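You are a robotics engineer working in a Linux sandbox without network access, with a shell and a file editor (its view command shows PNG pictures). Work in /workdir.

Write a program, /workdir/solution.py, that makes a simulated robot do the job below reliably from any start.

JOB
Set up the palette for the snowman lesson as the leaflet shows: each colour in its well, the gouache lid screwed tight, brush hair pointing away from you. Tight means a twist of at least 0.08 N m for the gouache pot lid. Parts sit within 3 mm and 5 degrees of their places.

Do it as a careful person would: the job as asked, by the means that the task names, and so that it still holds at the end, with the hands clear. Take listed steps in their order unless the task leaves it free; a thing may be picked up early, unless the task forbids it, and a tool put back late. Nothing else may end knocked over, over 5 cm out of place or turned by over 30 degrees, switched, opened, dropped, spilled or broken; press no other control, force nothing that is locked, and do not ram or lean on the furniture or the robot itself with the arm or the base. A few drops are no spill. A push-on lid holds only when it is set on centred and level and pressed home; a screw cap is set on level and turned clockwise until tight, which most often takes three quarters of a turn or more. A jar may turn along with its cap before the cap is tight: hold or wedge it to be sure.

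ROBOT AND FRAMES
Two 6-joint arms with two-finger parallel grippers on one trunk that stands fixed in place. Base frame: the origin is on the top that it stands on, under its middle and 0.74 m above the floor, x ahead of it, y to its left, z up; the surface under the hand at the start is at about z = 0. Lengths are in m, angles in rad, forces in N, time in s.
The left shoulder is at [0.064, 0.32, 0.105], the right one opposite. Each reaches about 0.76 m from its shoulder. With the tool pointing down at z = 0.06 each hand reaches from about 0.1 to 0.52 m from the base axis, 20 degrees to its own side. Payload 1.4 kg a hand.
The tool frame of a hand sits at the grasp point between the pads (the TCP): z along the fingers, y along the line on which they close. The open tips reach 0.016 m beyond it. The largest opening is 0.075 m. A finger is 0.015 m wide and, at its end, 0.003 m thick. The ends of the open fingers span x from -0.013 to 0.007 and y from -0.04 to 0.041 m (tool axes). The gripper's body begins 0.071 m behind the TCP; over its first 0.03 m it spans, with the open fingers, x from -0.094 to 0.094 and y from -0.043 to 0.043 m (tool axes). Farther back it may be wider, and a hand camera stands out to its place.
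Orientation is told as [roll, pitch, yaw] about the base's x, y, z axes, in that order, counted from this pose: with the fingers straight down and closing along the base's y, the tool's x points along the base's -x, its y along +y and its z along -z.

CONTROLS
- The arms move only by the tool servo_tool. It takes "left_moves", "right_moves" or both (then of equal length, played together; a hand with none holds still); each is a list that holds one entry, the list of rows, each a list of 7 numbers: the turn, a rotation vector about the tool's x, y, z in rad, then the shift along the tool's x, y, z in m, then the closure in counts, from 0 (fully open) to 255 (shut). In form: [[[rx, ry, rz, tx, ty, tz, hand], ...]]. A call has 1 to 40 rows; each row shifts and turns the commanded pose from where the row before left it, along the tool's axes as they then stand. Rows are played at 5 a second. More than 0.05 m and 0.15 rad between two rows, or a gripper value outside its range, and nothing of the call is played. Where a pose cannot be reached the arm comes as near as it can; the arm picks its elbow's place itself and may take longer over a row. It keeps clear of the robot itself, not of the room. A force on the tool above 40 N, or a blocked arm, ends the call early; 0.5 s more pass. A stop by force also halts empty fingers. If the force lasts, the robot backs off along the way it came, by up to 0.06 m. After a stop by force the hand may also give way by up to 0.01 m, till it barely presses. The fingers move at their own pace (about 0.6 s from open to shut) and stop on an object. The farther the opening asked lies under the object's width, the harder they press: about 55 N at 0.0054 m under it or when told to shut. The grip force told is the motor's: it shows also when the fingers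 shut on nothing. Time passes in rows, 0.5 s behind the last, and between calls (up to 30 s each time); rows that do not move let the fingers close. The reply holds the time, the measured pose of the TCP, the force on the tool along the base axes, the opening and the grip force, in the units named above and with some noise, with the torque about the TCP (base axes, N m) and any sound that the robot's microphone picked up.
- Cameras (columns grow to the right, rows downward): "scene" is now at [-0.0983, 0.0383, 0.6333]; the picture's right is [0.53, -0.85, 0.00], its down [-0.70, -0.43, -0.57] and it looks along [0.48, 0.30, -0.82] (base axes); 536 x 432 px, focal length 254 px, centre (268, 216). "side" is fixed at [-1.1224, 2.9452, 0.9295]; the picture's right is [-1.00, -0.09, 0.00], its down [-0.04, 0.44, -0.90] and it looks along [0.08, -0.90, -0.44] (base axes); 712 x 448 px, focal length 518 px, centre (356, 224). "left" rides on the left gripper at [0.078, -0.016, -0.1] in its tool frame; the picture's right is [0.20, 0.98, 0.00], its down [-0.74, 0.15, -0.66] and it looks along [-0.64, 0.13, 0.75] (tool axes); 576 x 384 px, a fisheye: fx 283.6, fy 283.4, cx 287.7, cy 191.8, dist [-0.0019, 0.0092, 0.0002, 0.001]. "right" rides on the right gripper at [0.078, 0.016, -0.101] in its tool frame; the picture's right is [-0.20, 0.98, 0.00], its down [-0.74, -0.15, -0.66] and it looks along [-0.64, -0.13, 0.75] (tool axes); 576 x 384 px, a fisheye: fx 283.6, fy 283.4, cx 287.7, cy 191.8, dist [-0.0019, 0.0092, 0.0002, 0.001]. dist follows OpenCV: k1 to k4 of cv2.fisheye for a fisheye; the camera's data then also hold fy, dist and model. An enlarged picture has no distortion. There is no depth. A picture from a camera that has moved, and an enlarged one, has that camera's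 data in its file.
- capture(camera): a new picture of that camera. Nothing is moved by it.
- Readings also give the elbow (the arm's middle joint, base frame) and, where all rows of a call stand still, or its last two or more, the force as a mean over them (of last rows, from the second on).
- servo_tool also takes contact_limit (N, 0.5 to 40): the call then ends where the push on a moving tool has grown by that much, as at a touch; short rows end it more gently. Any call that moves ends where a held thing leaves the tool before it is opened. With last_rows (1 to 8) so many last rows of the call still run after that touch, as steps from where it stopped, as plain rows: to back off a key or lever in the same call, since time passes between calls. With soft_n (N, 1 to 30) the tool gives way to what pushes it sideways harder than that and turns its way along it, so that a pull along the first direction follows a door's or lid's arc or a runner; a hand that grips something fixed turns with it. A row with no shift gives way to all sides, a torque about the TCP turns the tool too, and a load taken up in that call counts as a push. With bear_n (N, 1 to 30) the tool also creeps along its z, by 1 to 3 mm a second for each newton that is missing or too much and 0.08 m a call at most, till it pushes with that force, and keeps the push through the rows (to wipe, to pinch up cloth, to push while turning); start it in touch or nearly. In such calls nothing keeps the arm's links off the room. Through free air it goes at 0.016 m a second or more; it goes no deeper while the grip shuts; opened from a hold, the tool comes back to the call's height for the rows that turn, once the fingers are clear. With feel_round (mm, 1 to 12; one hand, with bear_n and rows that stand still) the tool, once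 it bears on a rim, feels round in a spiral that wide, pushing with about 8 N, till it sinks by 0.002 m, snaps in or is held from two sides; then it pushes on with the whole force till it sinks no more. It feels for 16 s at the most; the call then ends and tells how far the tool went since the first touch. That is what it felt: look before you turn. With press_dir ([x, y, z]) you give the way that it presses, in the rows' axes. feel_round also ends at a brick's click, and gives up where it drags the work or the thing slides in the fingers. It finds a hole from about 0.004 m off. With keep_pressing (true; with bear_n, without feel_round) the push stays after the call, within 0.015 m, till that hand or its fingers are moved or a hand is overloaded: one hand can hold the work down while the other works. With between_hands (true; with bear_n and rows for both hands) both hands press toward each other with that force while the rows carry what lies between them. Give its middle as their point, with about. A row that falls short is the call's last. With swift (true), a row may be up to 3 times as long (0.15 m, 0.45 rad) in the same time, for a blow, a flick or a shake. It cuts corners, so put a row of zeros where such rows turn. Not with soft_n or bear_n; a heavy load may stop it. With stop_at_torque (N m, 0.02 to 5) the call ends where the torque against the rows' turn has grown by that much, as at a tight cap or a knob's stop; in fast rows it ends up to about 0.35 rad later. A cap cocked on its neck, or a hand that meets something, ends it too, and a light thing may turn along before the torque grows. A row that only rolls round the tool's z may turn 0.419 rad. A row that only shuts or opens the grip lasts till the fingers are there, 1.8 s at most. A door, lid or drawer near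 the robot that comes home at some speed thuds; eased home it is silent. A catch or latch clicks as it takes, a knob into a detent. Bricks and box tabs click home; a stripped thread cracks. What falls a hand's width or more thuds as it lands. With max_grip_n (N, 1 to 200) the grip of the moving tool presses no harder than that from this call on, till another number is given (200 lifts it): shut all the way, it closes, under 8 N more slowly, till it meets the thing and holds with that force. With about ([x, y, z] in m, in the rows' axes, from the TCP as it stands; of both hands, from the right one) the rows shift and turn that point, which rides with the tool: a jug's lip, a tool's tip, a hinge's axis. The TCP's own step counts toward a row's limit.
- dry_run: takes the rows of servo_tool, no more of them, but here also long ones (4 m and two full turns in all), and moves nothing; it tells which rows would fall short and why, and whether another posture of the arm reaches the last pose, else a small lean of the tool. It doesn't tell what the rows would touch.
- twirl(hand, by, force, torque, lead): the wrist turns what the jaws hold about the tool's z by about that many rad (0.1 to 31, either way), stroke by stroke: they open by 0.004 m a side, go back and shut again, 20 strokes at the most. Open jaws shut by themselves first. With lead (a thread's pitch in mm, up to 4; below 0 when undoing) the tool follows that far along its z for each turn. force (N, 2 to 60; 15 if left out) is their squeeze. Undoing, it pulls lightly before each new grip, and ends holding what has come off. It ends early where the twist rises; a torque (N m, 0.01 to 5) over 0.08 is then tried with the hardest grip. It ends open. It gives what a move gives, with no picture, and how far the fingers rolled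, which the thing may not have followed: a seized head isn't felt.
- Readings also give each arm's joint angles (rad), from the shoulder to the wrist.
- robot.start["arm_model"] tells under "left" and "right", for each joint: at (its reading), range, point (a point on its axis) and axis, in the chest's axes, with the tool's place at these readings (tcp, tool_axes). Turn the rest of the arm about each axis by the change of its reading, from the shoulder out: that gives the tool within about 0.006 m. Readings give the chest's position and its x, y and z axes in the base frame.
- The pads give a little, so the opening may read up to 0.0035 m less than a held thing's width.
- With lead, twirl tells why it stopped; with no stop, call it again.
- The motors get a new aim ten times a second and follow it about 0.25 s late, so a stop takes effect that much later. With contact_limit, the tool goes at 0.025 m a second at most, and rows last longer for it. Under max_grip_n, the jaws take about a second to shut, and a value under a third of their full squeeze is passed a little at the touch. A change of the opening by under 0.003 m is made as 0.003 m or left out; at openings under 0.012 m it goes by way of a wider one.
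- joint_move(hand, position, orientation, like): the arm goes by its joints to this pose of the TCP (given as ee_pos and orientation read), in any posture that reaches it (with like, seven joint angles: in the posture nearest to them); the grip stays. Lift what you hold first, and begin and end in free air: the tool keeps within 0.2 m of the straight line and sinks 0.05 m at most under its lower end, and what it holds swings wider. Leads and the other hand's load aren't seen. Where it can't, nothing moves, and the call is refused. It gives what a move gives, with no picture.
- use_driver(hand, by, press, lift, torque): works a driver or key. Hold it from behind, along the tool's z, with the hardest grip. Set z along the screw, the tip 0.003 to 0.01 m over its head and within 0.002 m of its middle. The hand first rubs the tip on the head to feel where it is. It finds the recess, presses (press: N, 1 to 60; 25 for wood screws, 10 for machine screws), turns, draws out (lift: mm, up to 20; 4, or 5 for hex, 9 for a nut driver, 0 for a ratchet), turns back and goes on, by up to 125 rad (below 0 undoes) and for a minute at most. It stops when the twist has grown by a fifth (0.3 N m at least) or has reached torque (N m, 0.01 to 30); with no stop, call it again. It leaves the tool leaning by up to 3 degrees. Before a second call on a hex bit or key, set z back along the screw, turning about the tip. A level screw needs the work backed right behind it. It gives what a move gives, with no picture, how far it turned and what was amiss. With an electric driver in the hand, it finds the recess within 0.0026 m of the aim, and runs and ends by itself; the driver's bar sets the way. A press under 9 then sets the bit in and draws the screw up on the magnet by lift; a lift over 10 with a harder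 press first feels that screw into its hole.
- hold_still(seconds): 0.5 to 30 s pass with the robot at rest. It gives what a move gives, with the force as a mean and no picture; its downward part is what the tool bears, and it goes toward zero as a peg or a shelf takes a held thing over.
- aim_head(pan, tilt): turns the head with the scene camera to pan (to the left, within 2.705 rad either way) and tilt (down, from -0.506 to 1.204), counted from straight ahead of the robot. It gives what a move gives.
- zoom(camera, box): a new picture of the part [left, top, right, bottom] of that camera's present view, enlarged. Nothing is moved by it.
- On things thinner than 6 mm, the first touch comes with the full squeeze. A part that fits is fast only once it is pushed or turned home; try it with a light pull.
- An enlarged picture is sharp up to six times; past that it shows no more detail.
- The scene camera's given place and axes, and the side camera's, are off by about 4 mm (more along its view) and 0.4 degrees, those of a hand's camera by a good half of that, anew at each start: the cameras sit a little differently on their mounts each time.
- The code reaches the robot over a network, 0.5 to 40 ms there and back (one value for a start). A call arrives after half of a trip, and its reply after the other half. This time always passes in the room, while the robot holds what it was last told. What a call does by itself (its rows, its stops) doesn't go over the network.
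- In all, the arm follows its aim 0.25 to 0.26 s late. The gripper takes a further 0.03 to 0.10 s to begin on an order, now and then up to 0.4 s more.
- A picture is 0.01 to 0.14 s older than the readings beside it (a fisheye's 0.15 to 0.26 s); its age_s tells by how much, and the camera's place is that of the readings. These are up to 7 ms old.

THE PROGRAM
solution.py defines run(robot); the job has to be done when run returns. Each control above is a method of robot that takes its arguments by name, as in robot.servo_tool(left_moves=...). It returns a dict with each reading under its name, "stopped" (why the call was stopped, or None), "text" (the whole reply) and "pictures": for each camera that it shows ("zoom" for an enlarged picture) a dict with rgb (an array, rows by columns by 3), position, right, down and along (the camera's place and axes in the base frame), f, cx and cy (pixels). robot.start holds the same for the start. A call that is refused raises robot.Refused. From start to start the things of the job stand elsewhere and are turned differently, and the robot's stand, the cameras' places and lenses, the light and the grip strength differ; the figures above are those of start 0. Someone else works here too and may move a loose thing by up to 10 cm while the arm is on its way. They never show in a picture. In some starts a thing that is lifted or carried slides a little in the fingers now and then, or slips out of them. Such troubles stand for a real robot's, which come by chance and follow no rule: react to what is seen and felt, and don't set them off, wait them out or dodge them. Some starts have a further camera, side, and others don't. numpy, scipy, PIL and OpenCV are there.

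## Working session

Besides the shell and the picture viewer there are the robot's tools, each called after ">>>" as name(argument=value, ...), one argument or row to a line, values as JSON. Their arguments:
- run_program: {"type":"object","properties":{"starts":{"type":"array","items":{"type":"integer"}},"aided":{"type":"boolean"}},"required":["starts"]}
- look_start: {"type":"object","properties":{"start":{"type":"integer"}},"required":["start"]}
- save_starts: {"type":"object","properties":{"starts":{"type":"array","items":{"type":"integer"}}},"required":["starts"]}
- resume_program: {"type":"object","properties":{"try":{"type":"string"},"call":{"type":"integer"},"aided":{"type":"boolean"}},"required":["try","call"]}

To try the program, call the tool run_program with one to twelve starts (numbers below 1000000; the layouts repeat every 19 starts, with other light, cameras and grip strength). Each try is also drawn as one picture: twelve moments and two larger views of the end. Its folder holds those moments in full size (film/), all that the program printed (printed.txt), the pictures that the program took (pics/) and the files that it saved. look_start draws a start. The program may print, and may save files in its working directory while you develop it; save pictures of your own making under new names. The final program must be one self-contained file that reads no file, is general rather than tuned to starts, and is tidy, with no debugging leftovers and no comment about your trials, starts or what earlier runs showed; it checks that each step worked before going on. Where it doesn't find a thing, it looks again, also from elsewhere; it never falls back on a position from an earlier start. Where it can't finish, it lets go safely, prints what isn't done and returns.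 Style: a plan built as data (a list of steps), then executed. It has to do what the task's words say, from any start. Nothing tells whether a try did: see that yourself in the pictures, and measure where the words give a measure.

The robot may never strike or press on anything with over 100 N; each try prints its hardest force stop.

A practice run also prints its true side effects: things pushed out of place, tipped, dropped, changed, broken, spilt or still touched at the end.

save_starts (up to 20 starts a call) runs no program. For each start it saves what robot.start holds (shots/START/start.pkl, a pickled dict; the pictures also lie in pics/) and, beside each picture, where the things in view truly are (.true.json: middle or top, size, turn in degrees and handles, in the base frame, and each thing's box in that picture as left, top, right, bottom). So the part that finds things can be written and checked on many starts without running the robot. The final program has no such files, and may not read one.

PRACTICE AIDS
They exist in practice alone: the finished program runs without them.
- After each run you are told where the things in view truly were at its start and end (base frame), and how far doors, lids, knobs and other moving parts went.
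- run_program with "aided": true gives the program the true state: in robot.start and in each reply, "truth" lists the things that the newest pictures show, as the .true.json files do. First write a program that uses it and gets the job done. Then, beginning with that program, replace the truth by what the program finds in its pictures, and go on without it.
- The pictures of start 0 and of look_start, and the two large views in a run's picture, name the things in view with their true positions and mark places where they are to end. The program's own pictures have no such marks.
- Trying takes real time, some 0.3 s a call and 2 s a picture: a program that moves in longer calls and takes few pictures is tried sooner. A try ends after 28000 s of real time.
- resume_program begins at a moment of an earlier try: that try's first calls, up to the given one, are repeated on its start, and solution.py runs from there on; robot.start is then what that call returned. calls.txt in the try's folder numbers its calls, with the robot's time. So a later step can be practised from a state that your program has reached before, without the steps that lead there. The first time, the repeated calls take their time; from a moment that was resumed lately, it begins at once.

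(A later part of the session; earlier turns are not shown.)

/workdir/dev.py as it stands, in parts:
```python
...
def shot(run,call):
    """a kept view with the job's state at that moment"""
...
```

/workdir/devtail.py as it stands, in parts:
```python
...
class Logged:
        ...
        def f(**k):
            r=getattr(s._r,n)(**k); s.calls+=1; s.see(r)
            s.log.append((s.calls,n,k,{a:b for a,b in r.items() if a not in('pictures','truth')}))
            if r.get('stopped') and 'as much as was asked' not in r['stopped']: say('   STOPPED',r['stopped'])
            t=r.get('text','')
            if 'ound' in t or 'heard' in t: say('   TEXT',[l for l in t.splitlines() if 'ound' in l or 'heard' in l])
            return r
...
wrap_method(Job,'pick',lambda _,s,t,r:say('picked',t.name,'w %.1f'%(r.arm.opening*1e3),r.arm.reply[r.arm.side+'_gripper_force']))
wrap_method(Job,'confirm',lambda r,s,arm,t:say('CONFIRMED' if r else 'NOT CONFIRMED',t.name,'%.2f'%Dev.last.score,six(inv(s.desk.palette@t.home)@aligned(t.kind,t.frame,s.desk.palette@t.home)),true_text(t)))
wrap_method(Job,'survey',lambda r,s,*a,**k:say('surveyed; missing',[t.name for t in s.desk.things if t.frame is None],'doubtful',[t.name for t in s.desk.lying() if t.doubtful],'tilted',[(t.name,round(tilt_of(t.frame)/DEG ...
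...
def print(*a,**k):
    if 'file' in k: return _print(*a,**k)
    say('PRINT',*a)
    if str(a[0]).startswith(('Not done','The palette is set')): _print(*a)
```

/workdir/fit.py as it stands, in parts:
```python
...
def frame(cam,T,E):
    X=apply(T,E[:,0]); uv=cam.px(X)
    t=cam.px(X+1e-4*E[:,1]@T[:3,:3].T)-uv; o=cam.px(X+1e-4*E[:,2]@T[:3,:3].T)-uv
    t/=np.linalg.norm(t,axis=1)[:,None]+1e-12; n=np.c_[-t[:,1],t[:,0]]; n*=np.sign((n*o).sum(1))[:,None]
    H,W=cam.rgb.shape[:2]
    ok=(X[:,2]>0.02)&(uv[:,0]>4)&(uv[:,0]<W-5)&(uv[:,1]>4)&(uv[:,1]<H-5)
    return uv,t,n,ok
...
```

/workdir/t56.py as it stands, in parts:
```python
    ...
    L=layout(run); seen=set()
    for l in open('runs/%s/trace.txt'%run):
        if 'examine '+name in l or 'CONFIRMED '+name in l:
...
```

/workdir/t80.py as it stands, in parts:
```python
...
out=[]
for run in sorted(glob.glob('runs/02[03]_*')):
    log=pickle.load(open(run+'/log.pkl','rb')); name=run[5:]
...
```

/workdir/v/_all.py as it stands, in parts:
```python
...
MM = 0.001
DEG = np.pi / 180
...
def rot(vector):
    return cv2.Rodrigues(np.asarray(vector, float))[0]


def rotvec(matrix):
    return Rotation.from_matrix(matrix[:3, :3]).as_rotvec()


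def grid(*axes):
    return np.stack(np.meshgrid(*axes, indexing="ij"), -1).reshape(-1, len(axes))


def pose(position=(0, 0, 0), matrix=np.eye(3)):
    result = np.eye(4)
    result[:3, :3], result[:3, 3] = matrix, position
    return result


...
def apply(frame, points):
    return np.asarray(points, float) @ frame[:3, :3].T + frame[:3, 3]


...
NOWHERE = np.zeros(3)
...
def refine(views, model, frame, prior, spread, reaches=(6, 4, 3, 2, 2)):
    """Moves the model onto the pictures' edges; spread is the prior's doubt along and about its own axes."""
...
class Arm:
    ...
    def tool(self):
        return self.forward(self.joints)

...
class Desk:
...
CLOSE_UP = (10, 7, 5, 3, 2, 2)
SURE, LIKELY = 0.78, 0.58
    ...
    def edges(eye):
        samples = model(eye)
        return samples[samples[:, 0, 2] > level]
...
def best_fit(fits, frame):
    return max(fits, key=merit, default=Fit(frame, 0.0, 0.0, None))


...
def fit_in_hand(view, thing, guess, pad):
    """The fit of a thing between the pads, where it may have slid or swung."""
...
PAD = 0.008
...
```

```bash
cd /workdir && cat src/c_shapes.py src/f_finding.py
```

```text
# -------------------------------------------------------------------- shapes
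# The palette's frame lies in the middle of its top face, x away from the robot.
# A part's frame lies in the middle of its underside.

BOARD_TOP, PALETTE_TOP, WELL_DEPTH, POST_TOP = 0.009, 0.023, 0.009, 0.023
BRUSH_AXIS, POT_SHOULDER, POT_NECK = 0.02, 0.0305, 0.0139
LID_RADIUS, LID_HEIGHT, HANDLE_RADIUS = 0.0172, 0.0135, 0.0054
PALETTE_HALF = np.array([0.1, 0.195])
PAN_WELLS = ([(x, 0.085) for x in (0.072, 0.024, -0.024, -0.072)]
             + [(x, y) for x in (0.072, -0.072) for y in (0.030, -0.014, -0.058, -0.102)])
DISH_WELL, POT_WELL, DIPPER_WELL = (0, -0.036), (-0.055, -0.157), (0.050, -0.157)
SIDES = (X, Y, -X, -Y)

PALETTE_EDGES = np.concatenate(
    [rectangle(NOWHERE, PALETTE_HALF[0] * X, PALETTE_HALF[1] * Y, 1, step=5 * MM),
     rectangle(np.r_[DISH_WELL, 0], 0.0288 * X, 0.0758 * Y, -1, corner=2 * MM, step=4 * MM),
     rectangle(np.r_[POT_WELL, 0], 0.0188 * X, 0.0188 * Y, -1, corner=2 * MM, step=3 * MM),
     circle(np.r_[DIPPER_WELL, 0], 0.0258, -1, count=48)]
    + [rectangle(np.r_[well, 0], 0.0178 * X, 0.0178 * Y, -1, corner=2 * MM, step=3.5 * MM) for well in PAN_WELLS])


def palette_edges(eye):
    return PALETTE_EDGES


def near_sides(eye, half):
    return tuple(bool(eye @ side > abs(side[:2]) @ half) for side in SIDES)


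def along(side, offset, height, length, dark, face=NOWHERE):
    """A level edge on one side of a box."""
    middle, run = offset * side + height * Z, length * np.cross(Z, side)
    return line(middle - run, middle + run, dark, face)


def label(side, offset, half_width, bottom, top):
    return rectangle(offset * side + (bottom + top) / 2 * Z, half_width * np.cross(Z, side), (top - bottom) / 2 * Z,
                     -1, side, 1 * MM)


@functools.lru_cache(None)
def pan_aspect(nears, open_side, underside, lit):
    parts = []
    for side, near in zip(SIDES, nears):
        if near:
            parts.append(label(side, 0.017, 0.0137, 0.0081, 0.0199))
        if near != underside:
            parts.append(along(side, 0.0166 if underside else 0.0161, 0, 0.013, side * lit, side * near))
        if open_side:
            parts.append(along(side, 0.0157, 0.022, 0.013, -side))
        if near != open_side:
            parts.append(along(side, 0.017, 0.022, 0.013, NOWHERE))
    return np.concatenate(parts)


def pan_edges(eye):
    return pan_aspect(near_sides(eye, (0.016, 0.016)), bool(eye[2] - 0.022 > 0.15 * norm(eye)), bool(eye[2] < 0),
                      bool(eye[2] > 0.022 or norm(eye) > 0.25))


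@functools.lru_cache(None)
def pot_aspect(nears):
    parts = []
    for side, near in zip(SIDES, nears):
        if near:
            parts += [label(side, 0.018, 0.0158, 0.0027, 0.025), along(side, 0.0175, 0, 0.014, side, side)]
        else:
            parts.append(along(side, 0.018, 0.0296, 0.014, NOWHERE))
    return np.concatenate(parts)


def pot_edges(eye):
    nears, towards = near_sides(eye, (0.019, 0.019)), unit(eye * [1, 1, 0])
    far_rim, near_rim = circle(0.0454 * Z, 0.0133, 0), circle(0.045 * Z, POT_NECK, 0)
    parts = [pot_aspect(nears), far_rim[far_rim[:, 0] @ towards < 0], near_rim[near_rim[:, 0] @ towards > 0],
             cylinder_sides(eye, POT_NECK, 0.035, 0.044, 0)[36:]]
    for k in range(4):
        if nears[k] != nears[k - 1]:
            core = 0.0154 * (SIDES[k] + SIDES[k - 1])
            across = np.cross(Z, unit((eye - core) * [1, 1, 0]))
            corner = core + 0.0026 * across * np.sign(across @ core)
            parts.append(line(corner + 0.003 * Z, corner + 0.027 * Z))
    edges = np.concatenate(parts)
    points, sight = edges[:, 0], eye - edges[:, 0]
    passing = [points + sight * (level - points[:, 2:]) / (sight[:, 2:] + 1e-9) for level in (0.036, 0.04, 0.043, 0.046)]
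    behind_neck = (norm(np.array(passing)[..., :2], axis=2) < POT_NECK + 0.7 * MM).any(0) & (points[:, 2] < 0.033)
    return edges[~behind_neck]


def lid_edges(eye):
    top, face = circle(LID_HEIGHT * Z, LID_RADIUS, -1, count=48), circle(LID_HEIGHT * Z, LID_RADIUS - 0.5 * MM, 0)
    towards = unit(eye * [1, 1, 0])
    return np.concatenate([cylinder_sides(eye, LID_RADIUS, 0, LID_HEIGHT, -1), top[top[:, 0] @ towards < 0.002],
                           face[face[:, 0] @ towards > 0.004]])


def dipper_edges(eye):
    return np.concatenate([circle(0.0457 * Z, 0.022, -1, count=48), circle(0.0459 * Z, 0.025, 0, count=48),
                           cylinder_sides(eye, 0.025, 0, 0.044, 0)])


# Straight stretches of the outlines of the splashes in the dish, each with the paint to its left.
DISH_FLOOR, DISH_RIM = 0.0043, 0.0207
SPLASHES = MM * np.array([
    (-38.3, 10.2, -48.4, 6.2), (-49.4, 4.8, -48.4, 0.9), (-47.7, -3.6, -47.6, -9.7), (-34.2, -10, -24.2, -12.2),
    (-20.5, -9.2, -14.7, -5), (-17.7, 6.5, -24, 10.7), (2.7, 13, -2.9, 11.3), (9.1, 9.9, 4, 12.4), (1.6, 5.5, 8.5, 8.4),
    (-3.8, 8.2, -0.5, 5.6), (13.8, 3.8, 10.2, -1.6), (45.5, 3.9, 40.3, 8.7), (42.5, -8.7, 44.8, -1.4),
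    (30.4, -13.4, 35.6, -10.6), (16, -9.5, 20.8, -12.9), (10.8, -15.6, 13.9, -12.5), (5.8, -4.9, 4.6, -10)])
SPLASH_EDGES = np.concatenate([line((x0, y0, DISH_FLOOR), (x1, y1, DISH_FLOOR), unit(np.array([y0 - y1, x1 - x0, 0])),
                                    step=1.1 * MM) for x0, y0, x1, y1 in SPLASHES])


@functools.lru_cache(None)
def dish_aspect(nears, afar):
    parts = []
    for side, near, (offset, length) in zip(SIDES, nears, ((0.0749, 0.021), (0.0278, 0.066)) * 2):
        parts.append(along(side, offset - 0.0026, DISH_RIM, length, -side * (not (near and afar))))
        if afar or not near:
            parts.append(along(side, offset, DISH_RIM, length, side))
        if near:
            parts.append(along(side, offset - 0.0008, 0, length, side * afar, side))
    return np.concatenate(parts)


def dish_edges(eye):
    floor = SPLASH_EDGES[:, 0]
    at_rim = floor + (eye - floor) * (DISH_RIM - DISH_FLOOR) / max(eye[2] - DISH_FLOOR, MM)
    return np.concatenate([dish_aspect(near_sides(eye, (0.06, 0.03)), bool(norm(eye) > 0.35)),
                           SPLASH_EDGES[(np.abs(at_rim[:, :2]) < (0.071, 0.024)).all(1)]])


@functools.lru_cache(None)
def wash_brush_aspect(nears):
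    end = 0.001 if nears[2] else 0.0085
    parts = [line([-0.0996, -0.005, end], [-0.0996, 0.005, end], X * nears[2], step=0.8 * MM)]
    parts += [line([x, -0.013, 0.009], [x, 0.013, 0.009], dark) for x, dark in ((0.0603, NOWHERE), (0.0703, -X))]
    for side, near in ((1, nears[1]), (-1, nears[3])):
        corners = np.array([[-0.097, 0.007], [0.006, 0.007], [0.036, 0.015], [0.06, 0.015]]) * [1, side]
        corners = np.c_[corners, [0.0005 if near else 0.0085] * 4]
        parts += [line(start, end, step=step * MM) for start, end, step in zip(corners, corners[1:], (5, 2.5, 4))]
    return np.concatenate(parts)


def wash_brush_edges(eye):
    return wash_brush_aspect(near_sides(eye, (0.1, 0.007)))


def round_brush_edges(eye):
    axis = HANDLE_RADIUS * Z
    towards = unit((eye - axis) * [0, 1, 1])
    across = np.cross(X, towards)
    parts = []
    for side in (across, -across):
        for start, end, step in (((-0.095, 0.0027), (-0.072, HANDLE_RADIUS), 2.5),
                                 ((-0.072, HANDLE_RADIUS), (0.038, HANDLE_RADIUS), 6),
                                 ((0.069, 0.0049), (0.079, 0.005), 3), ((0.084, 0.0041), (0.094, 0.0008), 2.5)):
            parts.append(line(*(x * X + axis + radius * side for x, radius in (start, end)), step=step * MM))
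    end = (-0.0955, 0.0027, NOWHERE) if eye[0] > -0.0955 else (-0.0955, -0.0027, X)
    for x, radius, dark in (end, (0.039, HANDLE_RADIUS, -X), (0.0668, 0.0048, X)):
        middle = x * X + axis + 0.93 * radius * towards
        parts.append(line(middle - 0.55 * radius * across, middle + 0.55 * radius * across, dark, step=abs(radius) / 8))
    return np.concatenate(parts)


# half: half length and half width. rounding: the corners' radius. period: the least turn after which it looks the
# same (0: any). pinch: where the pads take it. width: what lies between them. swatch: points that show its colour.
Kind = namedtuple("Kind", "edges half height rounding period pinch width swatch")
SPOTS = grid(*[np.linspace(-0.009, 0.009, 5)] * 2, (0,))
PAN_RIM = rectangle(0.022 * Z, 0.0163 * X, 0.0163 * Y, 0, corner=3 * MM)[:, 0]
PAN = Kind(pan_edges, (0.017, 0.017), 0.022, 0.003, np.pi / 2, 0.0195 * Z, 0.034, SPOTS + 0.02 * Z)
POT = Kind(pot_edges, (0.018, 0.018), 0.046, 0.003, np.pi / 2, 0.024 * Z, 0.036, 0.8 * SPOTS + 0.046 * Z)
LID = Kind(lid_edges, (LID_RADIUS,) * 2, LID_HEIGHT, LID_RADIUS, 0, 0.011 * Z, 2 * LID_RADIUS, SPOTS + LID_HEIGHT * Z)
DIPPER = Kind(dipper_edges, (0.025, 0.025), 0.046, 0.025, 0, 0.036 * Z, 0.05, SPOTS + 0.046 * Z)
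DISH = Kind(dish_edges, (0.075, 0.028), 0.021, 0.006, 2 * np.pi, 0.0195 * Z, 0.056, SPOTS + [-0.028, 0, 0.003])
WASH_BRUSH = Kind(wash_brush_edges, (0.1, 0.015), 0.009, 0.005, 2 * np.pi, np.array([-0.033, 0, 0.0075]), 0.014,
                  SPOTS * [4, 0.3, 0] + 0.009 * Z)
ROUND_BRUSH = Kind(round_brush_edges, (0.096, HANDLE_RADIUS), 2 * HANDLE_RADIUS, 0.005, 2 * np.pi,
                   np.array([-0.033, 0, 0.0085]), 2 * HANDLE_RADIUS, SPOTS * [4, 0.1, 0] + [-0.05, 0, HANDLE_RADIUS])


def middle_of(kind, frame):
    return apply(frame, kind.height / 2 * Z)


# ------------------------------------------------------------ finding things

Sighting = namedtuple("Sighting", "kind frame score colour")
LEVEL, TIPPED, FALLEN, INVERTED = (0,), (20 * DEG,), (45 * DEG, 65 * DEG, 90 * DEG), (np.pi,)
STANDING = (0, 12 * DEG, 24 * DEG)
LOOSE, FLAT = [0.03, 0.03, 0.005, 0.15, 0.15, 0.3], [0.03, 0.03, 0.001, 0.01, 0.01, 0.3]
PLAY, BRUSH_PLAY = np.repeat([3 * MM, 5 * DEG], 3), np.r_[MM * np.array([3, 0.5, 1]), DEG * np.array([1, 1.5, 0.7])]
CLOSE_UP = (10, 7, 5, 3, 2, 2)
SURE, LIKELY = 0.78, 0.58
CLEAR, DOUBTFUL = 0.56, 0.42


def is_long(kind):
    return kind.half[0] > 0.05


def is_brush(kind):
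    return kind is WASH_BRUSH or kind is ROUND_BRUSH


def falls_of(kind):
    """The stances in which a thing is looked for after a fall."""
    return [] if is_long(kind) else [FALLEN] + [INVERTED] * (kind is PAN)


def has_fallen(frame):
    return bool(tilt_of(frame) > 35 * DEG)


def stances(kind, tilts):
    """Rotations to try: level, or tipped by these angles over one of its edges; by less over a far end."""
    step = min(10 * DEG, 0.009 / kind.half[0]) if kind.period else 30 * DEG
    turns = []
    for tilt in tilts:
        span, axes = 2 * np.pi if tilt % np.pi else kind.period, [X]
        if tilt and is_long(kind):
            axes = [0.4 * Y, -0.4 * Y] + [X, -X] * (kind is DISH)
        turns += [rot(yaw * Z) @ rot(tilt * axis) for axis in axes
                  for yaw in np.linspace(0, span, max(1, round(span / step)), False)]
    return turns


def resting(desk, kind, point, turn):
    """The pose with this rotation in which a thing would rest over this point."""
    corners = (CUBE * [*kind.half, kind.height / 2]) @ turn.T
    lowest = corners[corners[:, 2] < corners[:, 2].min() + 1 * MM].mean(0)
    middle = np.r_[point[:2], desk.ground(point + lowest) - lowest[2]]
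    if is_brush(kind) and abs(turn[0, 0]) > 0.95:
        middle[2] = desk.rest_level(point) or middle[2]
    return pose(middle - turn[:, 2] * kind.height / 2, turn)


def aligned(kind, frame, like):
    """Of the poses in which the thing looks the same, the one nearest to another."""
    yaw = yaw_of(inv(frame) @ like)
    return frame @ turned((round(yaw / kind.period) * kind.period if kind.period else yaw) * Z)


def above(model, level):
    """A model without the edges that are sunk in a well."""
    def edges(eye):
        samples = model(eye)
        return samples[samples[:, 0, 2] > level]
    return edges


def merit(fit):
    """A fit's score, less for what was hidden and for an unlikely stance."""
    return fit.score * min(1, fit.seen + 0.4) - 0.05 * has_fallen(fit.frame)


def best_fit(fits, frame):
    return max(fits, key=merit, default=Fit(frame, 0.0, 0.0, None))


def pinpoint(view, model, guesses, radius, reaches=(5, 4, 3, 2, 2), spread=LOOSE):
    """The best fit near these guesses."""
    matches = scan(view, model, guesses, radius)[:5]
    return best_fit([refine([view], model, frame, frame, spread, reaches) for _, frame in matches], guesses[0])


def locate(desk, view, kind, point, radius, tilts, reaches=(5, 4, 3, 2, 2)):
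    """The best fit near this point, in one of these stances. A brush is too thin to tell its depth: it lies flat."""
    guesses = [resting(desk, kind, point, turn) for turn in stances(kind, tilts)]
    spread = FLAT if is_brush(kind) and tilts == LEVEL else LOOSE
    return vetted(desk, view, pinpoint(view, kind.edges, guesses, radius, reaches, spread))


def vetted(desk, view, fit):
    """The plain underside of a pan has to be white. It tells little of its distance, so it is put on the ground."""
    if tilt_of(fit.frame) < 165 * DEG:
        return fit
    middle = middle_of(PAN, fit.frame)
    on_ground = view.on_level(view.project(middle), desk.ground(middle) + PAN.height / 2)
    face, rim = (colours_at(view, fit.frame, points).min(1) for points in (SPOTS, PAN_RIM * [1, 1, 0]))
    white = np.median(face) > 0.8 * np.percentile(rim, 70)
    return fit._replace(frame=pose(on_ground - middle) @ fit.frame, score=fit.score * white)


def close_fit(desk, view, kind, point, fit):
    """This fit of a close view, or a better one near the point in whatever stance."""
    fit = vetted(desk, view, fit)
    for tilts in [LEVEL, LEVEL, LEVEL, TIPPED] if is_long(kind) else [STANDING] + falls_of(kind):
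        if fit.score < (LIKELY if is_brush(kind) and tilts == TIPPED else SURE):
            fit = best_fit([fit, locate(desk, view, kind, point, max(0.025, kind.half[0] / 2), tilts, CLOSE_UP)], None)
            point = middle_of(kind, fit.frame) if is_long(kind) and fit.score > DOUBTFUL else point
    return fit


def fit_in_place(view, thing, home):
    """The best fit of a thing that should sit at this pose; a lid may be screwed down, a brush slid or reversed."""
    model, spread = above(thing.kind.edges, 1.5 * MM - thing.home[2, 3]), np.repeat([2 * MM, 2 * DEG], 3)
    guesses = [raised(home, -depth) for depth in np.arange(0, thing.sink + 1 * MM, 2.2 * MM)]
    if is_brush(thing.kind):
        guesses = [home @ pose(shift * MM * X, rot(yaw * Z)) for shift, yaw in grid(range(-15, 16, 3), (0, np.pi))]
        spread = 0.3 * np.array(FLAT)
    return best_fit([refine([view], model, guess, guess, spread, (6, 4, 3, 2, 2)) for guess in guesses], home)


def fit_in_hand(view, thing, guess, pad):
    """The fit of a thing between the pads, where it may have slid or swung."""
    def slipped(forward, deeper, pitches):
        return [pad @ pose(MM * np.array([x, 0, z]), rot(pitch * DEG * Y)) @ inv(pad) @ guess
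                for x, z, pitch in grid(forward, deeper, pitches)]

    model, brush = thing.kind.edges, is_brush(thing.kind)
    play = BRUSH_PLAY if brush else PLAY
    fit = refine([view], model, guess, guess, play, (12, 8, 5, 3, 2, 2))
    searches = [(range(-12, 13, 4), range(-9, 7, 3), range(-30, 31, 5))]
    if brush:
        searches = [(range(-9, 10, 3), (0,), (0,)), ((0,), (0, 3, 6), range(-30, 31, 3))]
    for search in searches:
        if fit.score < SURE:
            other = (best_fit([refine([view], model, start, start, play, CLOSE_UP) for start in slipped(*search)], guess)
                     if brush else pinpoint(view, model, slipped(*search), 2.5 * MM, CLOSE_UP, play))
            fit = other if other.score > fit.score + 0.05 else fit
    return fit


def is_home(thing, frame, home, leniency=1.0):
    depth = np.clip(home[2, 3] - frame[2, 3], 0, thing.sink)
    shift, turn = gap(aligned(thing.kind, raised(frame, depth), home), home)
    return shift < leniency * (2.1 if is_brush(thing.kind) else 2.5) * MM and turn < leniency * 4 * DEG


def find_palette(view, guesses, radius):
    return pinpoint(view, palette_edges, guesses, radius, (8, 5, 4, 3, 2, 2), [0.03, 0.03, 0.008, 0.05, 0.05, 0.1])


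def white_of(view, palette):
    """The palette's colour in this picture."""
    pixels = view.project(apply(palette, grid(np.linspace(-0.04, 0.04, 9), (0.056, 0.112, -0.122), (0,))))
    return np.percentile(sample(view.image, pixels[None])[0], 60, axis=0)


def colours_at(view, frame, points):
    values = sample(view.image, view.project(apply(frame, points))[None])[0]
    return np.where(values > 235, (values / view.white).max(1, keepdims=True), values / view.white)


def colour_of(view, kind, frame):
    """The thing's colour, where it has no glare. A pan's white rim or wall tells how deep in shade it lies."""
    eye, spots, whites = apply(inv(frame), view.frame[:3, 3]), kind.swatch, None
    if kind is PAN and unit(eye)[2] < 0.35:
        side = max(SIDES, key=lambda side: eye @ side)
        strip = 0.017 * side + SPOTS[:, :1] * np.cross(Z, side) + 0.2 * SPOTS[:, 1:2] * Z
        spots, whites = strip + 0.014 * Z, strip + 0.005 * Z
    elif kind is PAN and view.scale(frame[:3, 3]) > 2200:
        whites = PAN_RIM
    light = 1 if whites is None else np.clip(np.percentile(colours_at(view, frame, whites).mean(1), 70) / 1.1, 0.4, 1)
    colours = colours_at(view, frame, spots)
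    return np.median(colours[np.argsort(colours.min(1))[:len(colours) // 2]], 0) / light


def mismatch(thing, colour):
    """How unlike the thing's colour this one is, allowing for shade and glare; about 1 is the limit."""
    seen, known = colour + 0.1, thing.colour + 0.1
    shade, glare = np.log(seen.max() / known.max()), 1 - known / known.max()
    difference = seen / seen.max() - known / known.max()
    tint = difference @ np.linalg.solve(0.12 ** 2 * np.eye(3) + 0.4 ** 2 * np.outer(glare, glare), difference)
    return np.sqrt(tint + (shade / (0.8 if shade < 0 or thing.kind is not PAN else 0.4)) ** 2)


def sweep(desk, views, thing, tilts):
    """All that looks like this kind of thing in these pictures."""
    kind, fallen = thing.kind, tilts in (FALLEN, INVERTED)
    turns, matches, sightings = stances(kind, tilts), [], []
    for view in views:
        pitch = 0.13 * view.focal[0]
        cells = grid(*(np.arange(size % pitch / 2, size, pitch) for size in view.size))
        for point in view.on_level(cells, 0.02):
            if desk.covers(point, 0.05) and view.scale(point) > 600:
                guesses = [resting(desk, kind, point, turn) for turn in turns]
                matches += [(score, middle_of(kind, frame), view)
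                            for score, frame in scan(view, kind.edges, guesses, 0.6 * pitch / view.scale(point), 3)[:40]
                            if score > 0.66]
    spots = [other.middle for other in desk.lying() if other.placed or fallen and not other.doubtful]
    for _, point, view in sorted(matches, key=lambda match: -match[0]):
        for ground in (BOARD_TOP, PALETTE_TOP) * is_brush(kind):
            in_rests = view.on_level(view.project(point), ground + BRUSH_AXIS)
            point = in_rests if desk.rest_level(in_rests) == ground + BRUSH_AXIS else point
        if len(sightings) < (24 if kind is PAN else 8 + 8 * fallen) and desk.covers(point) and all(
                norm((point - spot)[:2]) > 0.02 for spot in spots):
            spots.append(point)
            fit = locate(desk, view, kind, point, 0.016, tilts if fallen or is_long(kind) else STANDING)
            sightings.append(Sighting(kind, fit.frame, merit(fit), colour_of(view, kind, fit.frame)))
    return sightings


def claim(desk, sightings):
    """Gives the loose things the sightings that suit them best; returns those that were clearly seen.

    A doubtful sighting counts only for a thing of which nothing better is known. A fallen thing shows little colour."""
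    loose = [thing for thing in desk.things if not thing.placed and all(arm.load is not thing for arm in desk.arms)]

    def quality(thing, sighting):
        if thing.kind is not sighting.kind or any(
                norm(middle_of(thing.kind, sighting.frame) - spot) < 0.015 for spot in thing.refuted):
            return 0.0
        unlike = mismatch(thing, sighting.colour) * (0.5 if has_fallen(sighting.frame) else 1)
        value = sighting.score - unlike / 4
        return value if value > DOUBTFUL and unlike < 1.2 else 0.0

    kept, taken = [], [thing.middle for thing in desk.things if thing.placed]
    for sighting in sorted(sightings, key=lambda sighting: -max(quality(thing, sighting) for thing in desk.things)):
        middle = middle_of(sighting.kind, sighting.frame)
        if any(quality(thing, sighting) for thing in loose) and all(norm(middle - spot) > 0.025 for spot in taken):
            kept.append(sighting)
            taken.append(middle)
    table = np.array([[quality(thing, sighting) for sighting in kept] for thing in loose]).reshape(len(loose), len(kept))
    clear = []
    for row, column in zip(*linear_sum_assignment(np.maximum(table - DOUBTFUL, 0), maximize=True)):
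        thing, frame, value = loose[row], kept[column].frame, table[row, column]
        unknown = thing.frame is None or thing.doubtful
        if value > CLEAR:
            clear.append(thing)
        if value > DOUBTFUL and unknown or value > CLEAR and norm(thing.middle - middle_of(thing.kind, frame)) > 0.012:
            thing.frame, thing.doubtful = frame, value <= CLEAR or has_fallen(frame)
    return clear
```

```bash
cd /workdir && cat v/o3.txt v/t14_*.txt | cut -c1-330; sed -n '/^def refine/,/^def /p' src/b_vision.py; cat t54.py
```

```text
(52.2 -170.8 0.0 | 0.0 0.0 -62.8) [array([ 4.,  2., -0.]), array([10.,  5.,  0.])]
0 None
1 left cost 3.8 pick 2.8 op 41 skew 0 [1.33 0.63 1.54 0.82 1.05 1.85] room 0.5 False 38s
2 right cost 4.5 pick 4.2 op 61 skew 27 [ 1.35  0.05  2.3   1.23  1.3  -0.54] room -0.7 True 33s
3 left cost 4.9 pick 3.9 op 63 skew 34 [ 1.54  0.47  1.67  0.43  1.37 -0.01] room 0.1 False 45s
4 left cost 6.4 pick 5.2 op 41 skew 0 [1.28 0.65 1.61 0.71 0.88 1.82] room 0.9 False 43s
5 left cost 6.8 pick 5.6 op 54 skew 43 [ 1.53  0.43  1.76  0.31  1.27 -0.25] room 0.8 False 32s
def refine(views, model, frame, prior, spread, reaches=(6, 4, 3, 2, 2)):
    """Moves the model onto the pictures' edges; spread is the prior's doubt along and about its own axes."""
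    stiffness = 1 / np.asarray(spread) ** 2
    for reach in reaches:
        targets, seen = [], 0.0
        for view in views:
            edges, pixels, normals = imaged(view, model, frame)
            shown = view.shows(pixels)
            edges, pixels, normals = edges[shown], pixels[shown], normals[shown]
            if len(edges) > 5:
                seen = max(seen, shown.mean())
                offsets, contrast = find_edges(view, edges, pixels, normals, reach)
                targets.append((view, edges[:, 0], pixels + offsets[:, None] * normals, normals, contrast))
        if not targets:
            return Fit(frame, 0.0, 0.0, np.diag(1 / stiffness))
        trust = np.minimum(np.concatenate([target[4] for target in targets]) / 0.06, 1)

        def misses(trial):
            return np.concatenate([((view.project(apply(trial, points)) - aims) * normals).sum(1)
                                   for view, points, aims, normals, _ in targets])

        miss = misses(frame)
        slopes = np.stack([(misses(frame @ twist(1e-5 * axis)) - miss) / 1e-5 for axis in np.eye(6)], 1)
        change, away = np.zeros(6), untwist(inv(prior) @ frame)
        for width in (0.6 * reach, 0.4 * reach, 0.3 * reach):
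            weights = trust / (1 + ((miss + slopes @ change) / width) ** 2) ** 2 / (2 * width) ** 2
            information = slopes.T @ (slopes * weights[:, None]) + np.diag(stiffness)
            change = -np.linalg.solve(information, slopes.T @ (weights * miss) + stiffness * away)
        frame = frame @ twist(change)
    agreement = trust * np.exp(-0.5 * (misses(frame) / 0.8) ** 2)
    return Fit(frame, agreement.mean(), seen, inv(information))


def scan(view, model, frames, radius, peaks=1):
from h import *
ims=[]
for a in sys.argv[1:]:
    run,c=a.split(':'); c=int(c); v,job=shot(run,c); f=glob.glob('runs/%s/views/%04d_*'%(run,c))[0]; arm=job.arms['right' in f]; arm.look=lambda *a:v
    t=arm.load
    try: job.inspect_load(arm)
    except Trouble: t.frame=arm.tool@arm.hold
    ims.append(cv2.resize(tinted(v,draw(v,t.kind.edges,t.frame)),(500,500)))
cv2.imwrite('v/a.png',np.concatenate(ims,1))
```

```bash
cd /workdir && sed -n '/^def line/,/^def refine/p' src/b_vision.py | head -90; sed -n '/^def scan/,$p' src/b_vision.py
```

```text
def line(start, end, dark=NOWHERE, face=NOWHERE, step=2.5 * MM):
    start, end = np.array(start, float), np.array(end, float)
    count = max(2, int(norm(end - start) / step))
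    shares = (np.arange(count)[:, None] + 0.5) / count
    return np.stack(np.broadcast_arrays(start + shares * (end - start), unit(end - start), dark, face), 1)


def rectangle(centre, first, second, outward, face=NOWHERE, corner=0.0, step=2.5 * MM):
    """A rectangle with these half sides; outward is 1 if it is darker outside, -1 if inside."""
    sides = []
    for half, other in ((first, second), (-first, second), (second, first), (-second, first)):
        run = other - corner * unit(other)
        sides.append(line(centre + half - run, centre + half + run, outward * unit(half), face, step))
    return np.concatenate(sides)


def circle(centre, radius, outward, face=NOWHERE, count=36):
    angles = np.arange(count)[:, None] * 2 * np.pi / count
    spokes = np.cos(angles) * X + np.sin(angles) * Y
    return np.stack(np.broadcast_arrays(centre + radius * spokes, np.cross(Z, spokes), outward * spokes, face), 1)


def cylinder_sides(eye, radius, bottom, top, outward):
    """The outline of an upright cylinder's wall as seen from the eye, with its foot."""
    distance = norm(eye[:2])
    foot = circle(bottom * Z, radius, outward)
    foot[:, 3] = unit(foot[:, 0] * [1, 1, 0])
    parts = [foot]
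    if distance > 1.05 * radius:
        for sign in (1, -1):
            spoke = rot(sign * np.arccos(radius / distance) * Z) @ (eye * [1, 1, 0] / distance)
            parts.append(line(radius * spoke + bottom * Z, radius * spoke + top * Z, outward * spoke))
    return np.concatenate(parts)


def facing(edges, eye):
    slant = (unit(eye - edges[:, 0]) * edges[:, 3]).sum(1)
    return edges[(slant > 0.2) | ~edges[:, 3].any(1)]


def imaged(view, model, frame):
    """The samples that face the camera, their pixels and their image normals, which point to the dark side."""
    local = inv(view.frame) @ frame
    eye = -local[:3, 3] @ local[:3, :3]
    edges = facing(model(eye), eye)
    points = apply(local, edges[:, 0])
    pixels = view.pixels(points)
    run, dark = (view.pixels(points + 1e-4 * edges[:, k] @ local[:3, :3].T) - pixels for k in (1, 2))
    normals = unit(run)[:, ::-1] * [-1, 1]
    normals[(normals * dark).sum(1) < 0] *= -1
    pixels[points[:, 2] < 0.02] = -1e4
    return edges, pixels, normals


def find_edges(view, edges, pixels, normals, reach):
    """Each sample's offset along its normal to a clear edge nearby, and that edge's strength."""
    steps = np.arange(-reach - 1.5, reach + 1.6, 0.5)
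    spots = pixels[:, None] + steps[:, None] * normals[:, None]
    sideways = normals[:, None, ::-1] * [-1, 1]
    profile = sum(sample(view.image, spots + k * sideways) for k in (-1.5, 0, 1.5)) / 3
    drop = profile[:, :-4] - profile[:, 4:]
    strength = np.sqrt((drop ** 2).mean(2))
    allowed = (drop.sum(2) > 0) | ~edges[:, 2].any(1)[:, None]
    before, here, after = strength[:, :-2], strength[:, 1:-1], strength[:, 2:]
    contrast = here / (profile[:, 3:-3].mean(2) + 30)
    peaks = (here >= before) & (here > after) & allowed[:, 1:-1] & (contrast > 0.018)
    rating = peaks * np.sqrt(np.minimum(contrast, 0.15)) * np.exp(-0.5 * (steps[3:-3] / (0.6 * reach)) ** 2)
    best = np.arange(len(pixels)), rating.argmax(1)
    shift = 0.25 * (before[best] - after[best]) / np.minimum(before[best] - 2 * here[best] + after[best], -1e-9)
    found = rating[best] > 0
    return (steps[3:-3][best[1]] + shift) * found, contrast[best] * found


def refine(views, model, frame, prior, spread, reaches=(6, 4, 3, 2, 2)):
def scan(view, model, frames, radius, peaks=1):
    """Slides the model, in each of these poses, over the picture; gives scores and poses, the best first."""
    scale = view.scale(frames[0][:3, 3])
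    reach = int(np.clip(round(1.2 * MM * scale), 2, 5))
    span = min(int(radius * scale / reach) + 1, (BORDER - 30) // reach)
    windows = sliding_window_view(view.edge_maps(reach), (2 * span * reach + 1,) * 2, (1, 2))[..., ::reach, ::reach]
    matches = []
    for frame in frames:
        edges, pixels, normals = imaged(view, model, frame)
        some = slice(None, None, 1 + len(edges) // 100)
        bins = np.round(np.arctan2(normals[some, 1], normals[some, 0]) * 8 / np.pi).astype(int) % 16
        bins = np.where(edges[some, 2].any(1), bins, 16 + bins % 8)
        corners = np.round(pixels[some]).astype(int) + BORDER - span * reach
        inside = ((corners >= 0) & (corners < windows.shape[2:0:-1])).all(1)
        if inside.sum() < 10:
            continue
        total = windows[bins[inside], corners[inside, 1], corners[inside, 0]].sum(0, dtype=np.float32)
        scores = (total + UNSEEN * (~inside).sum()) / (255 * len(inside))
        for _ in range(peaks):
            row, column = np.unravel_index(scores.argmax(), scores.shape)
            pixel = view.project(frame[:3, 3]) + reach * (np.array([column, row]) - span)
            matches.append((scores[row, column], pose(view.on_level(pixel, frame[2, 3]), frame[:3, :3])))
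            cv2.circle(scores, (int(column), int(row)), int(0.02 * scale / reach), 0, -1)
    return sorted(matches, key=lambda match: -match[0])
```

```bash
cd /workdir && cat > t86.py <<'E'
from h import *
import _all
def fih(view, thing, guess, pad, play):
    pivot = apply(inv(guess), pad[:3, 3]); guess=guess@pose(pivot)
    model=lambda eye: thing.kind.edges(eye + pivot) - [pivot, NOWHERE, NOWHERE, NOWHERE]
    def slipped(forward, deeper, pitches):
        return [pad @ pose(MM * np.array([x, 0, z]), rot(pitch * DEG * Y)) @ inv(pad) @ guess for x, z, pitch in grid(forward, deeper, pitches)]
    fit = refine([view], model, guess, guess, play, (12, 8, 5, 3, 2, 2))
    for search in [((0,), (0, 3, 6), range(-30, 31, 3)),(range(-9, 10, 3), (0,), (0,))]:
        if fit.score < SURE:
            other = best_fit([refine([view], model, start, start, play, CLOSE_UP) for start in slipped(*search)], guess)
            fit = other if other.score > fit.score + 0.05 else fit
    return fit._replace(frame=fit.frame@pose(-pivot))
name=sys.argv[1]; res=[]
for run in sorted(glob.glob('runs/02[03]_*')):
    run=run[5:]; L=open('runs/%s/trace.txt'%run).read().splitlines(); seq=None
    for l in L:
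        c=int(l[1:].split()[0]) if l.startswith('[') else 0
        if 'picked '+name in l: seq=[]
        elif seq is not None and '] load' in l: seq.append(c)
        elif seq and 'CONFIRMED '+name in l:
            err=float(re.search(r'\(([-\d.]+) ',l)[1]); tr=re.search(r'rel home \[ *([-\d.]+)',l)
            if tr and name[0]=='w': err=float(tr[1])
            shots=[shot(run,c) for c in seq]; side='right' in glob.glob('runs/%s/views/%04d_*'%(run,seq[0]))[0]; out=[]
            def padx(hold): return apply(inv(hold),PAD*Z)[0]*1e3
            a=shots[-1][1].arms[side]; old=inv(a.tool)@fit_in_hand(shots[-1][0],a.load,a.tool@a.hold,a.tool@pose(PAD*Z)).frame
            h0=shots[0][1].arms[side].hold; out.append(err+padx(old)-padx(h0))
            for play in([1.2,.5,1,1,6,.7],[2,.5,1,1,4,.7],[.7,.5,1,1,8,.7]):
                hold=h0
                for v,job in shots:
                    a=job.arms[side]; f=fih(v,a.load,a.tool@hold,a.tool@pose(PAD*Z),np.array(play)*np.repeat([MM,DEG],3)); hold=inv(a.tool)@f.frame
                out.append(err+padx(hold)-padx(old))
            out[0]=err+padx(h0)-padx(old)
            print(run,seq,'err %.1f'%err,np.round(out,1),'pitch old %.1f new %.1f'%(rotvec(old@inv(h0))[1]/DEG,rotvec(hold@inv(h0))[1]/DEG),'%.2f'%f.score,flush=True); res.append([err]+out); seq=None
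        elif 'UNLOAD' in l or 'STEP' in l: seq=None
print(np.mean(res,0).round(1),np.std(res,0).round(1))
E
export OMP_NUM_THREADS=1; python t86.py "round brush"; cat v/t14_*.txt | cut -c1-330
```

```text
020_start0 [494, 498] err 3.1 [0.6 1.4 2.9 0.8] pitch old 6.0 new 2.3 0.66
020_start0 [515, 519] err -1.0 [-1.4 -0.9 -0.9 -1. ] pitch old 0.8 new 2.1 0.84
020_start1 [455, 459] err 2.7 [-0.5 -0.1  2.4  2.3] pitch old 6.0 new 6.6 0.66
020_start1 [476, 480] err 0.9 [0.5 1.  0.9 1. ] pitch old 0.9 new 3.9 0.88
020_start11 [573, 577] err 4.6 [4.  3.7 4.9 3.8] pitch old 11.3 new 3.0 0.72
020_start11 [595, 599] err 0.9 [0.6 1.  1.7 1. ] pitch old 0.8 new 2.9 0.80
020_start14 [595, 599] err 1.4 [1.5 1.8 1.6 1.8] pitch old 0.9 new 4.7 0.86
020_start15 [513, 517] err 2.5 [1.5 1.9 2.6 1.7] pitch old 6.2 new 3.9 0.90
020_start15 [535, 539] err 1.9 [0.4 0.9 1.6 0.9] pitch old 6.3 new 0.8 0.73
020_start3 [554, 558] err 2.5 [1.3 1.9 2.3 1.9] pitch old 8.6 new 3.3 0.75
020_start3 [575, 579] err -0.2 [-0.8 -0.6 -0.1 -0.6] pitch old 6.0 new 3.4 0.77
020_start7 [487, 491] err 1.4 [0.3 1.4 1.4 1.3] pitch old 0.7 new 1.9 0.84
020_start8 [756, 760] err 1.7 [0.8 1.7 1.7 1.6] pitch old 0.7 new 1.3 0.85
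023_start59 [548, 552] err 4.7 [3.  3.2 3.1 3.2] pitch old 8.4 new 3.6 0.84
023_start59 [570, 574] err 0.7 [0.6 0.7 0.6 0.7] pitch old 0.8 new 3.5 0.84
023_start61 [430, 434] err 2.4 [-0.5  2.1  1.9  2.2] pitch old 5.7 new 6.4 0.72
023_start61 [451, 455] err 1.1 [-0.3  0.7  0.6  0.5] pitch old 6.0 new 2.9 0.81
023_start62 [507, 511] err 1.2 [1.4 1.4 1.2 1.5] pitch old 0.8 new 4.0 0.82
023_start63 [517, 521, 523] err 1.6 [0.6 1.1 1.1 1.1] pitch old 6.3 new 3.8 0.74
023_start66 [463, 467] err 1.6 [1.3 1.4 1.1 1.4] pitch old 6.3 new 5.4 0.84
023_start67 [520, 524] err 0.8 [0.1 0.4 0.9 0.4] pitch old 6.0 new 3.6 0.79
023_start69 [461, 465] err 4.2 [2.2 3.4 3.8 2.6] pitch old 8.8 new 4.6 0.77
023_start69 [482, 486] err 1.3 [1.1 1.5 1.4 1.3] pitch old 1.0 new 1.9 0.85
023_start70 [772, 776] err 0.2 [0.1 0.3 0.2 0.3] pitch old 0.8 new 3.1 0.90
[1.8 0.8 1.3 1.6 1.3] [1.4 1.2 1.1 1.2 1. ]
0 0 leaf:l0/0 lemo:l30/30>l0/0 oran:l0/0 ochr:l10/10 turq:l20/20 coba:l0/0 viol:l0/0 grey:l10/10 sien:l0/0 red:l0/0 rose:l0/0* blac:l30/30>l0/0 dish:l0/0 pot:l24/40>l0/0 dipp:r20/20>l0/0 teal:l10/10 redb:l20/20 125s
1 0 leaf:l0/0 lemo:l30/30>l0/0 oran:l0/0 ochr:l10/10 turq:l20/20 coba:l0/0 viol:l0/0 grey:l10/10 sien:l0/0 red:l0/0 rose:l0/0 blac:l37/40*!2.0~>l0/0 dish:l0/0 pot:l0/0 dipp:l20/20 teal:l10/10 redb:l20/20 75s
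2 -0.4 leaf:l20/20 lemo:l10/10 oran:r0/0 ochr:l0/0 turq:l10/10>r0/0 coba:l0/0>r0/0 viol:l0/0>r0/0 grey:l28/40>r0/0 sien:l10/10 red:l0/0 rose:r0/0 blac:l4/20>r0/0 dish:r0/0 pot:r20/20 dipp:r10/10 teal:r10/10 redb:r0/0 44s
3 -0.4 leaf:l20/20 lemo:l10/10 oran:l10/10 ochr:l0/0 turq:l12/20>r0/0 coba:l0/0>r0/0 viol:r10/10 grey:l10/10>r0/0 sien:r0/0 red:l10/10 rose:r0/0 blac:l0/0>r0/0 dish:r0/0 pot:r17/10*!1.9 dipp:r0/0 teal:r10/10 redb:r0/0 58s
4 0 leaf:l0/0 lemo:l40/40>l0/0 oran:l0/0 ochr:l0/0 turq:l20/20 coba:l0/0 viol:l0/0 grey:l20/20 sien:l0/0 red:l0/0 rose:l0/0 blac:l20/20 dish:l0/0 pot:l0/0 dipp:l0/0 teal:l10/10 redb:l20/20 18s
10 -0.5 leaf:r0/0 lemo:l0/0>r0/0 oran:r0/0 ochr:l23/0 turq:l20/20>r0/0 coba:r20/20 viol:r10/10 grey:l23/40>r0/0 sien:r20/20 red:l10/10>r0/0 rose:r0/0 blac:l0/0>r0/0 dish:r0/0 pot:r0/0 dipp:r0/0 teal:r0/0 redb:r0/0 76s
11 -0.4 leaf:l20/20 lemo:l10/10 oran:l10/10 ochr:l30/40>r0/0 turq:l0/0>r0/0 coba:r30/30>r0/0 viol:l0/0>r0/0 grey:l0/0>r0/0 sien:l10/10 red:l0/0 rose:r0/0 blac:l5/20>r0/0 dish:r0/0 pot:l0/0>r0/0 dipp:r0/0 teal:r10/10 redb:r0/0 102s
12 -0.5 leaf:r20/20 lemo:l21/40>r0/0 oran:r0/0 ochr:r10/10 turq:l20/20>r0/0 coba:r0/0 viol:r20/20 grey:l0/0>r0/0 sien:r0/0 red:l10/10>r0/0 rose:r0/0 blac:l0/0>r0/0 dish:r0/0 pot:r0/0 dipp:r0/0 teal:r0/0 redb:r0/0 50s
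13 -0.6 leaf:r0/0 lemo:l10/10>r0/0 oran:r0/0 ochr:r10/10 turq:l10/10>r0/0 coba:r0/0 viol:r0/0 grey:l20/20>r0/0 sien:r0/0 red:r0/0 rose:r24/0*!2.5 blac:l0/0>r0/0 dish:r0/0 pot:r0/0 dipp:r10/10 teal:r10/10 redb:r20/20 60s
14 -0.4 leaf:l20/20 lemo:l4/20*!1.7 oran:r0/0 ochr:l0/0 turq:l10/10>r0/0 coba:r0/0 viol:r0/0 grey:l0/0>r0/0 sien:l10/10 red:l0/0 rose:r0/0 blac:l0/0>r0/0 dish:r0/0 pot:l27/10*!2.5>r0/0 dipp:r0/0 teal:r10/10 redb:r0/0 130s
15 -0.35 leaf:l13/10*!2.2 lemo:l10/10 oran:l0/0 ochr:l0/0 turq:l26/40>r10/10 coba:r10/10 viol:l0/0>r0/0 grey:l0/0>r0/0 sien:l0/0 red:l10/10 rose:l2/0* blac:l20/20 dish:r10/10 pot:r10/10 dipp:r0/0 teal:r20/20 redb:r10/10 91s
16 -0.5 leaf:r0/0 lemo:l3/20>r0/0 oran:r0/0 ochr:l0/0 turq:l22/40>r0/0 coba:r0/0 viol:r16/0 grey:l21/40>r0/0 sien:r20/20 red:r20/20 rose:r21/0 blac:l0/0>r0/0 dish:r0/0 pot:r0/0 dipp:r20/20 teal:r0/0 redb:r0/0 31s
17 -0.4 leaf:l20/20 lemo:l10/10 oran:r0/0 ochr:l0/0 turq:l0/0>r0/0 coba:l0/0>r0/0 viol:r0/0 grey:l0/0>r0/0 sien:l10/10 red:l0/0 rose:l20/20 blac:l0/0>r0/0 dish:r0/0 pot:r0/0 dipp:r0/0 teal:r10/10 redb:r0/0 44s
18 -0.5 leaf:r0/0 lemo:r20/20 oran:r0/0 ochr:l0/0 turq:l0/0>r0/0 coba:r0/0 viol:r0/0 grey:l0/0>r0/0 sien:r10/10 red:l10/30>r0/0 rose:r0/0 blac:l10/10>r0/0 dish:r0/0 pot:r0/0 dipp:r0/0 teal:r0/0 redb:r0/0 27s
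5 -0.5 leaf:r0/0 lemo:l0/0>r0/0 oran:r0/0 ochr:r10/10 turq:l4/20>r0/0 coba:r0/0 viol:r0/0 grey:l10/10>r0/0 sien:r20/20 red:l20/20>r0/0 rose:r0/0 blac:l0/0>r0/0 dish:r0/0 pot:r10/10 dipp:r10/10 teal:r0/0 redb:r0/0 75s
6 0 leaf:l20/20 lemo:l0/0 oran:l12/0* ochr:l40/40>l0/0 turq:l20/20 coba:l0/0 viol:l0/0 grey:l20/20 sien:l0/0 red:l30/30>l0/0 rose:l0/0 blac:l20/20 dish:l0/0 pot:l0/0 dipp:l20/20 teal:l10/10 redb:l20/20 64s
7 -0.1 leaf:l0/0 lemo:l30/30>l0/0 oran:l0/0 ochr:l10/10 turq:l0/0 coba:l0/0 viol:l0/0 grey:l10/10 sien:l0/0 red:l0/0 rose:l11/10*!1.8 blac:l10/10 dish:l10/10 pot:l19/0 dipp:r10/10 teal:l40/40 redb:r0/0>l0/0 61s
8 -0.4 leaf:l20/20 lemo:l22/40>r0/0 oran:r0/0 ochr:l0/0 turq:l8/10*>r0/0 coba:l10/20*!1.6>r0/0 viol:r0/0 grey:l5/20>r0/0 sien:l10/10 red:l0/0 rose:r0/0 blac:l0/0>r0/0 dish:r0/0 pot:r0/0 dipp:r10/10 teal:r10/10 redb:r0/0 69s
9 -0.1 leaf:l0/0 lemo:l20/20 oran:l0/0 ochr:l10/10 turq:l23/40>l0/0 coba:l10/10 viol:l13/0*!1.6 grey:l10/10 sien:l0/0 red:l0/0 rose:l0/0 blac:l0/0 dish:l10/10 pot:l0/0 dipp:r10/10 teal:l40/40 redb:r0/0>l0/0 46s
```

```bash
cd /workdir && export OMP_NUM_THREADS=1; python t86.py "wash brush"
```

```text
020_start0 [475, 479] err -1.0 [ 1.3 -0.8 -0.9 -1.2] pitch old -0.8 new -3.0 0.90
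020_start1 [436, 440] err -2.0 [ 0.1 -2.1 -1.8 -2.2] pitch old 0.2 new -0.8 0.92
020_start11 [531, 535] err -4.0 [-4.4 -3.9 -3.9 -4. ] pitch old -0.4 new -0.3 0.91
020_start11 [553, 557] err -1.0 [ 0.6 -0.8 -0.9 -0.5] pitch old -1.1 new -5.8 0.92
020_start14 [576, 580] err -1.0 [ 0.6 -0.  -0.1  0.1] pitch old -1.8 new 0.5 0.73
020_start15 [494, 498] err 1.0 [2.4 0.3 1.2 1.9] pitch old -0.5 new 0.6 0.75
020_start3 [535, 539] err -1.0 [-0.7 -1.  -1.  -1. ] pitch old 0.5 new 2.0 0.93
020_start7 [451, 455] err 0.0 [ 1.4 -0.1 -0.  -0.5] pitch old -0.1 new -0.7 0.86
020_start8 [737, 741] err -1.0 [-0.7 -0.9 -0.9 -0.8] pitch old -0.4 new -0.2 0.87
023_start59 [529, 533] err 1.0 [1.4 1.1 1.1 1.2] pitch old -0.1 new 0.3 0.87
023_start61 [411, 415] err -2.0 [-0.3 -1.5 -1.6 -1. ] pitch old 1.6 new 5.1 0.90
023_start62 [488, 492] err -1.0 [-1.6 -1.  -1.  -1. ] pitch old -0.8 new -0.7 0.92
023_start63 [473, 477] err -1.0 [ 0.3 -1.  -1.   4.6] pitch old 0.2 new 1.7 0.84
023_start66 [419, 423] err -1.0 [-0.3 -0.8 -0.9 -0.6] pitch old 0.2 new 0.2 0.88
023_start67 [501, 505] err 0.0 [0.4 0.  0.1 0. ] pitch old -0.4 new -0.3 0.88
023_start69 [442, 446] err -1.0 [-0.2 -0.9 -0.9 -0.8] pitch old -0.2 new 0.0 0.92
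023_start70 [738, 742] err -2.0 [-0.5 -1.8 -1.9  8.5] pitch old -0.3 new -0.7 0.79
[-1.   0.  -0.9 -0.8  0.2] [1.1 1.4 1.1 1.1 2.7]
```

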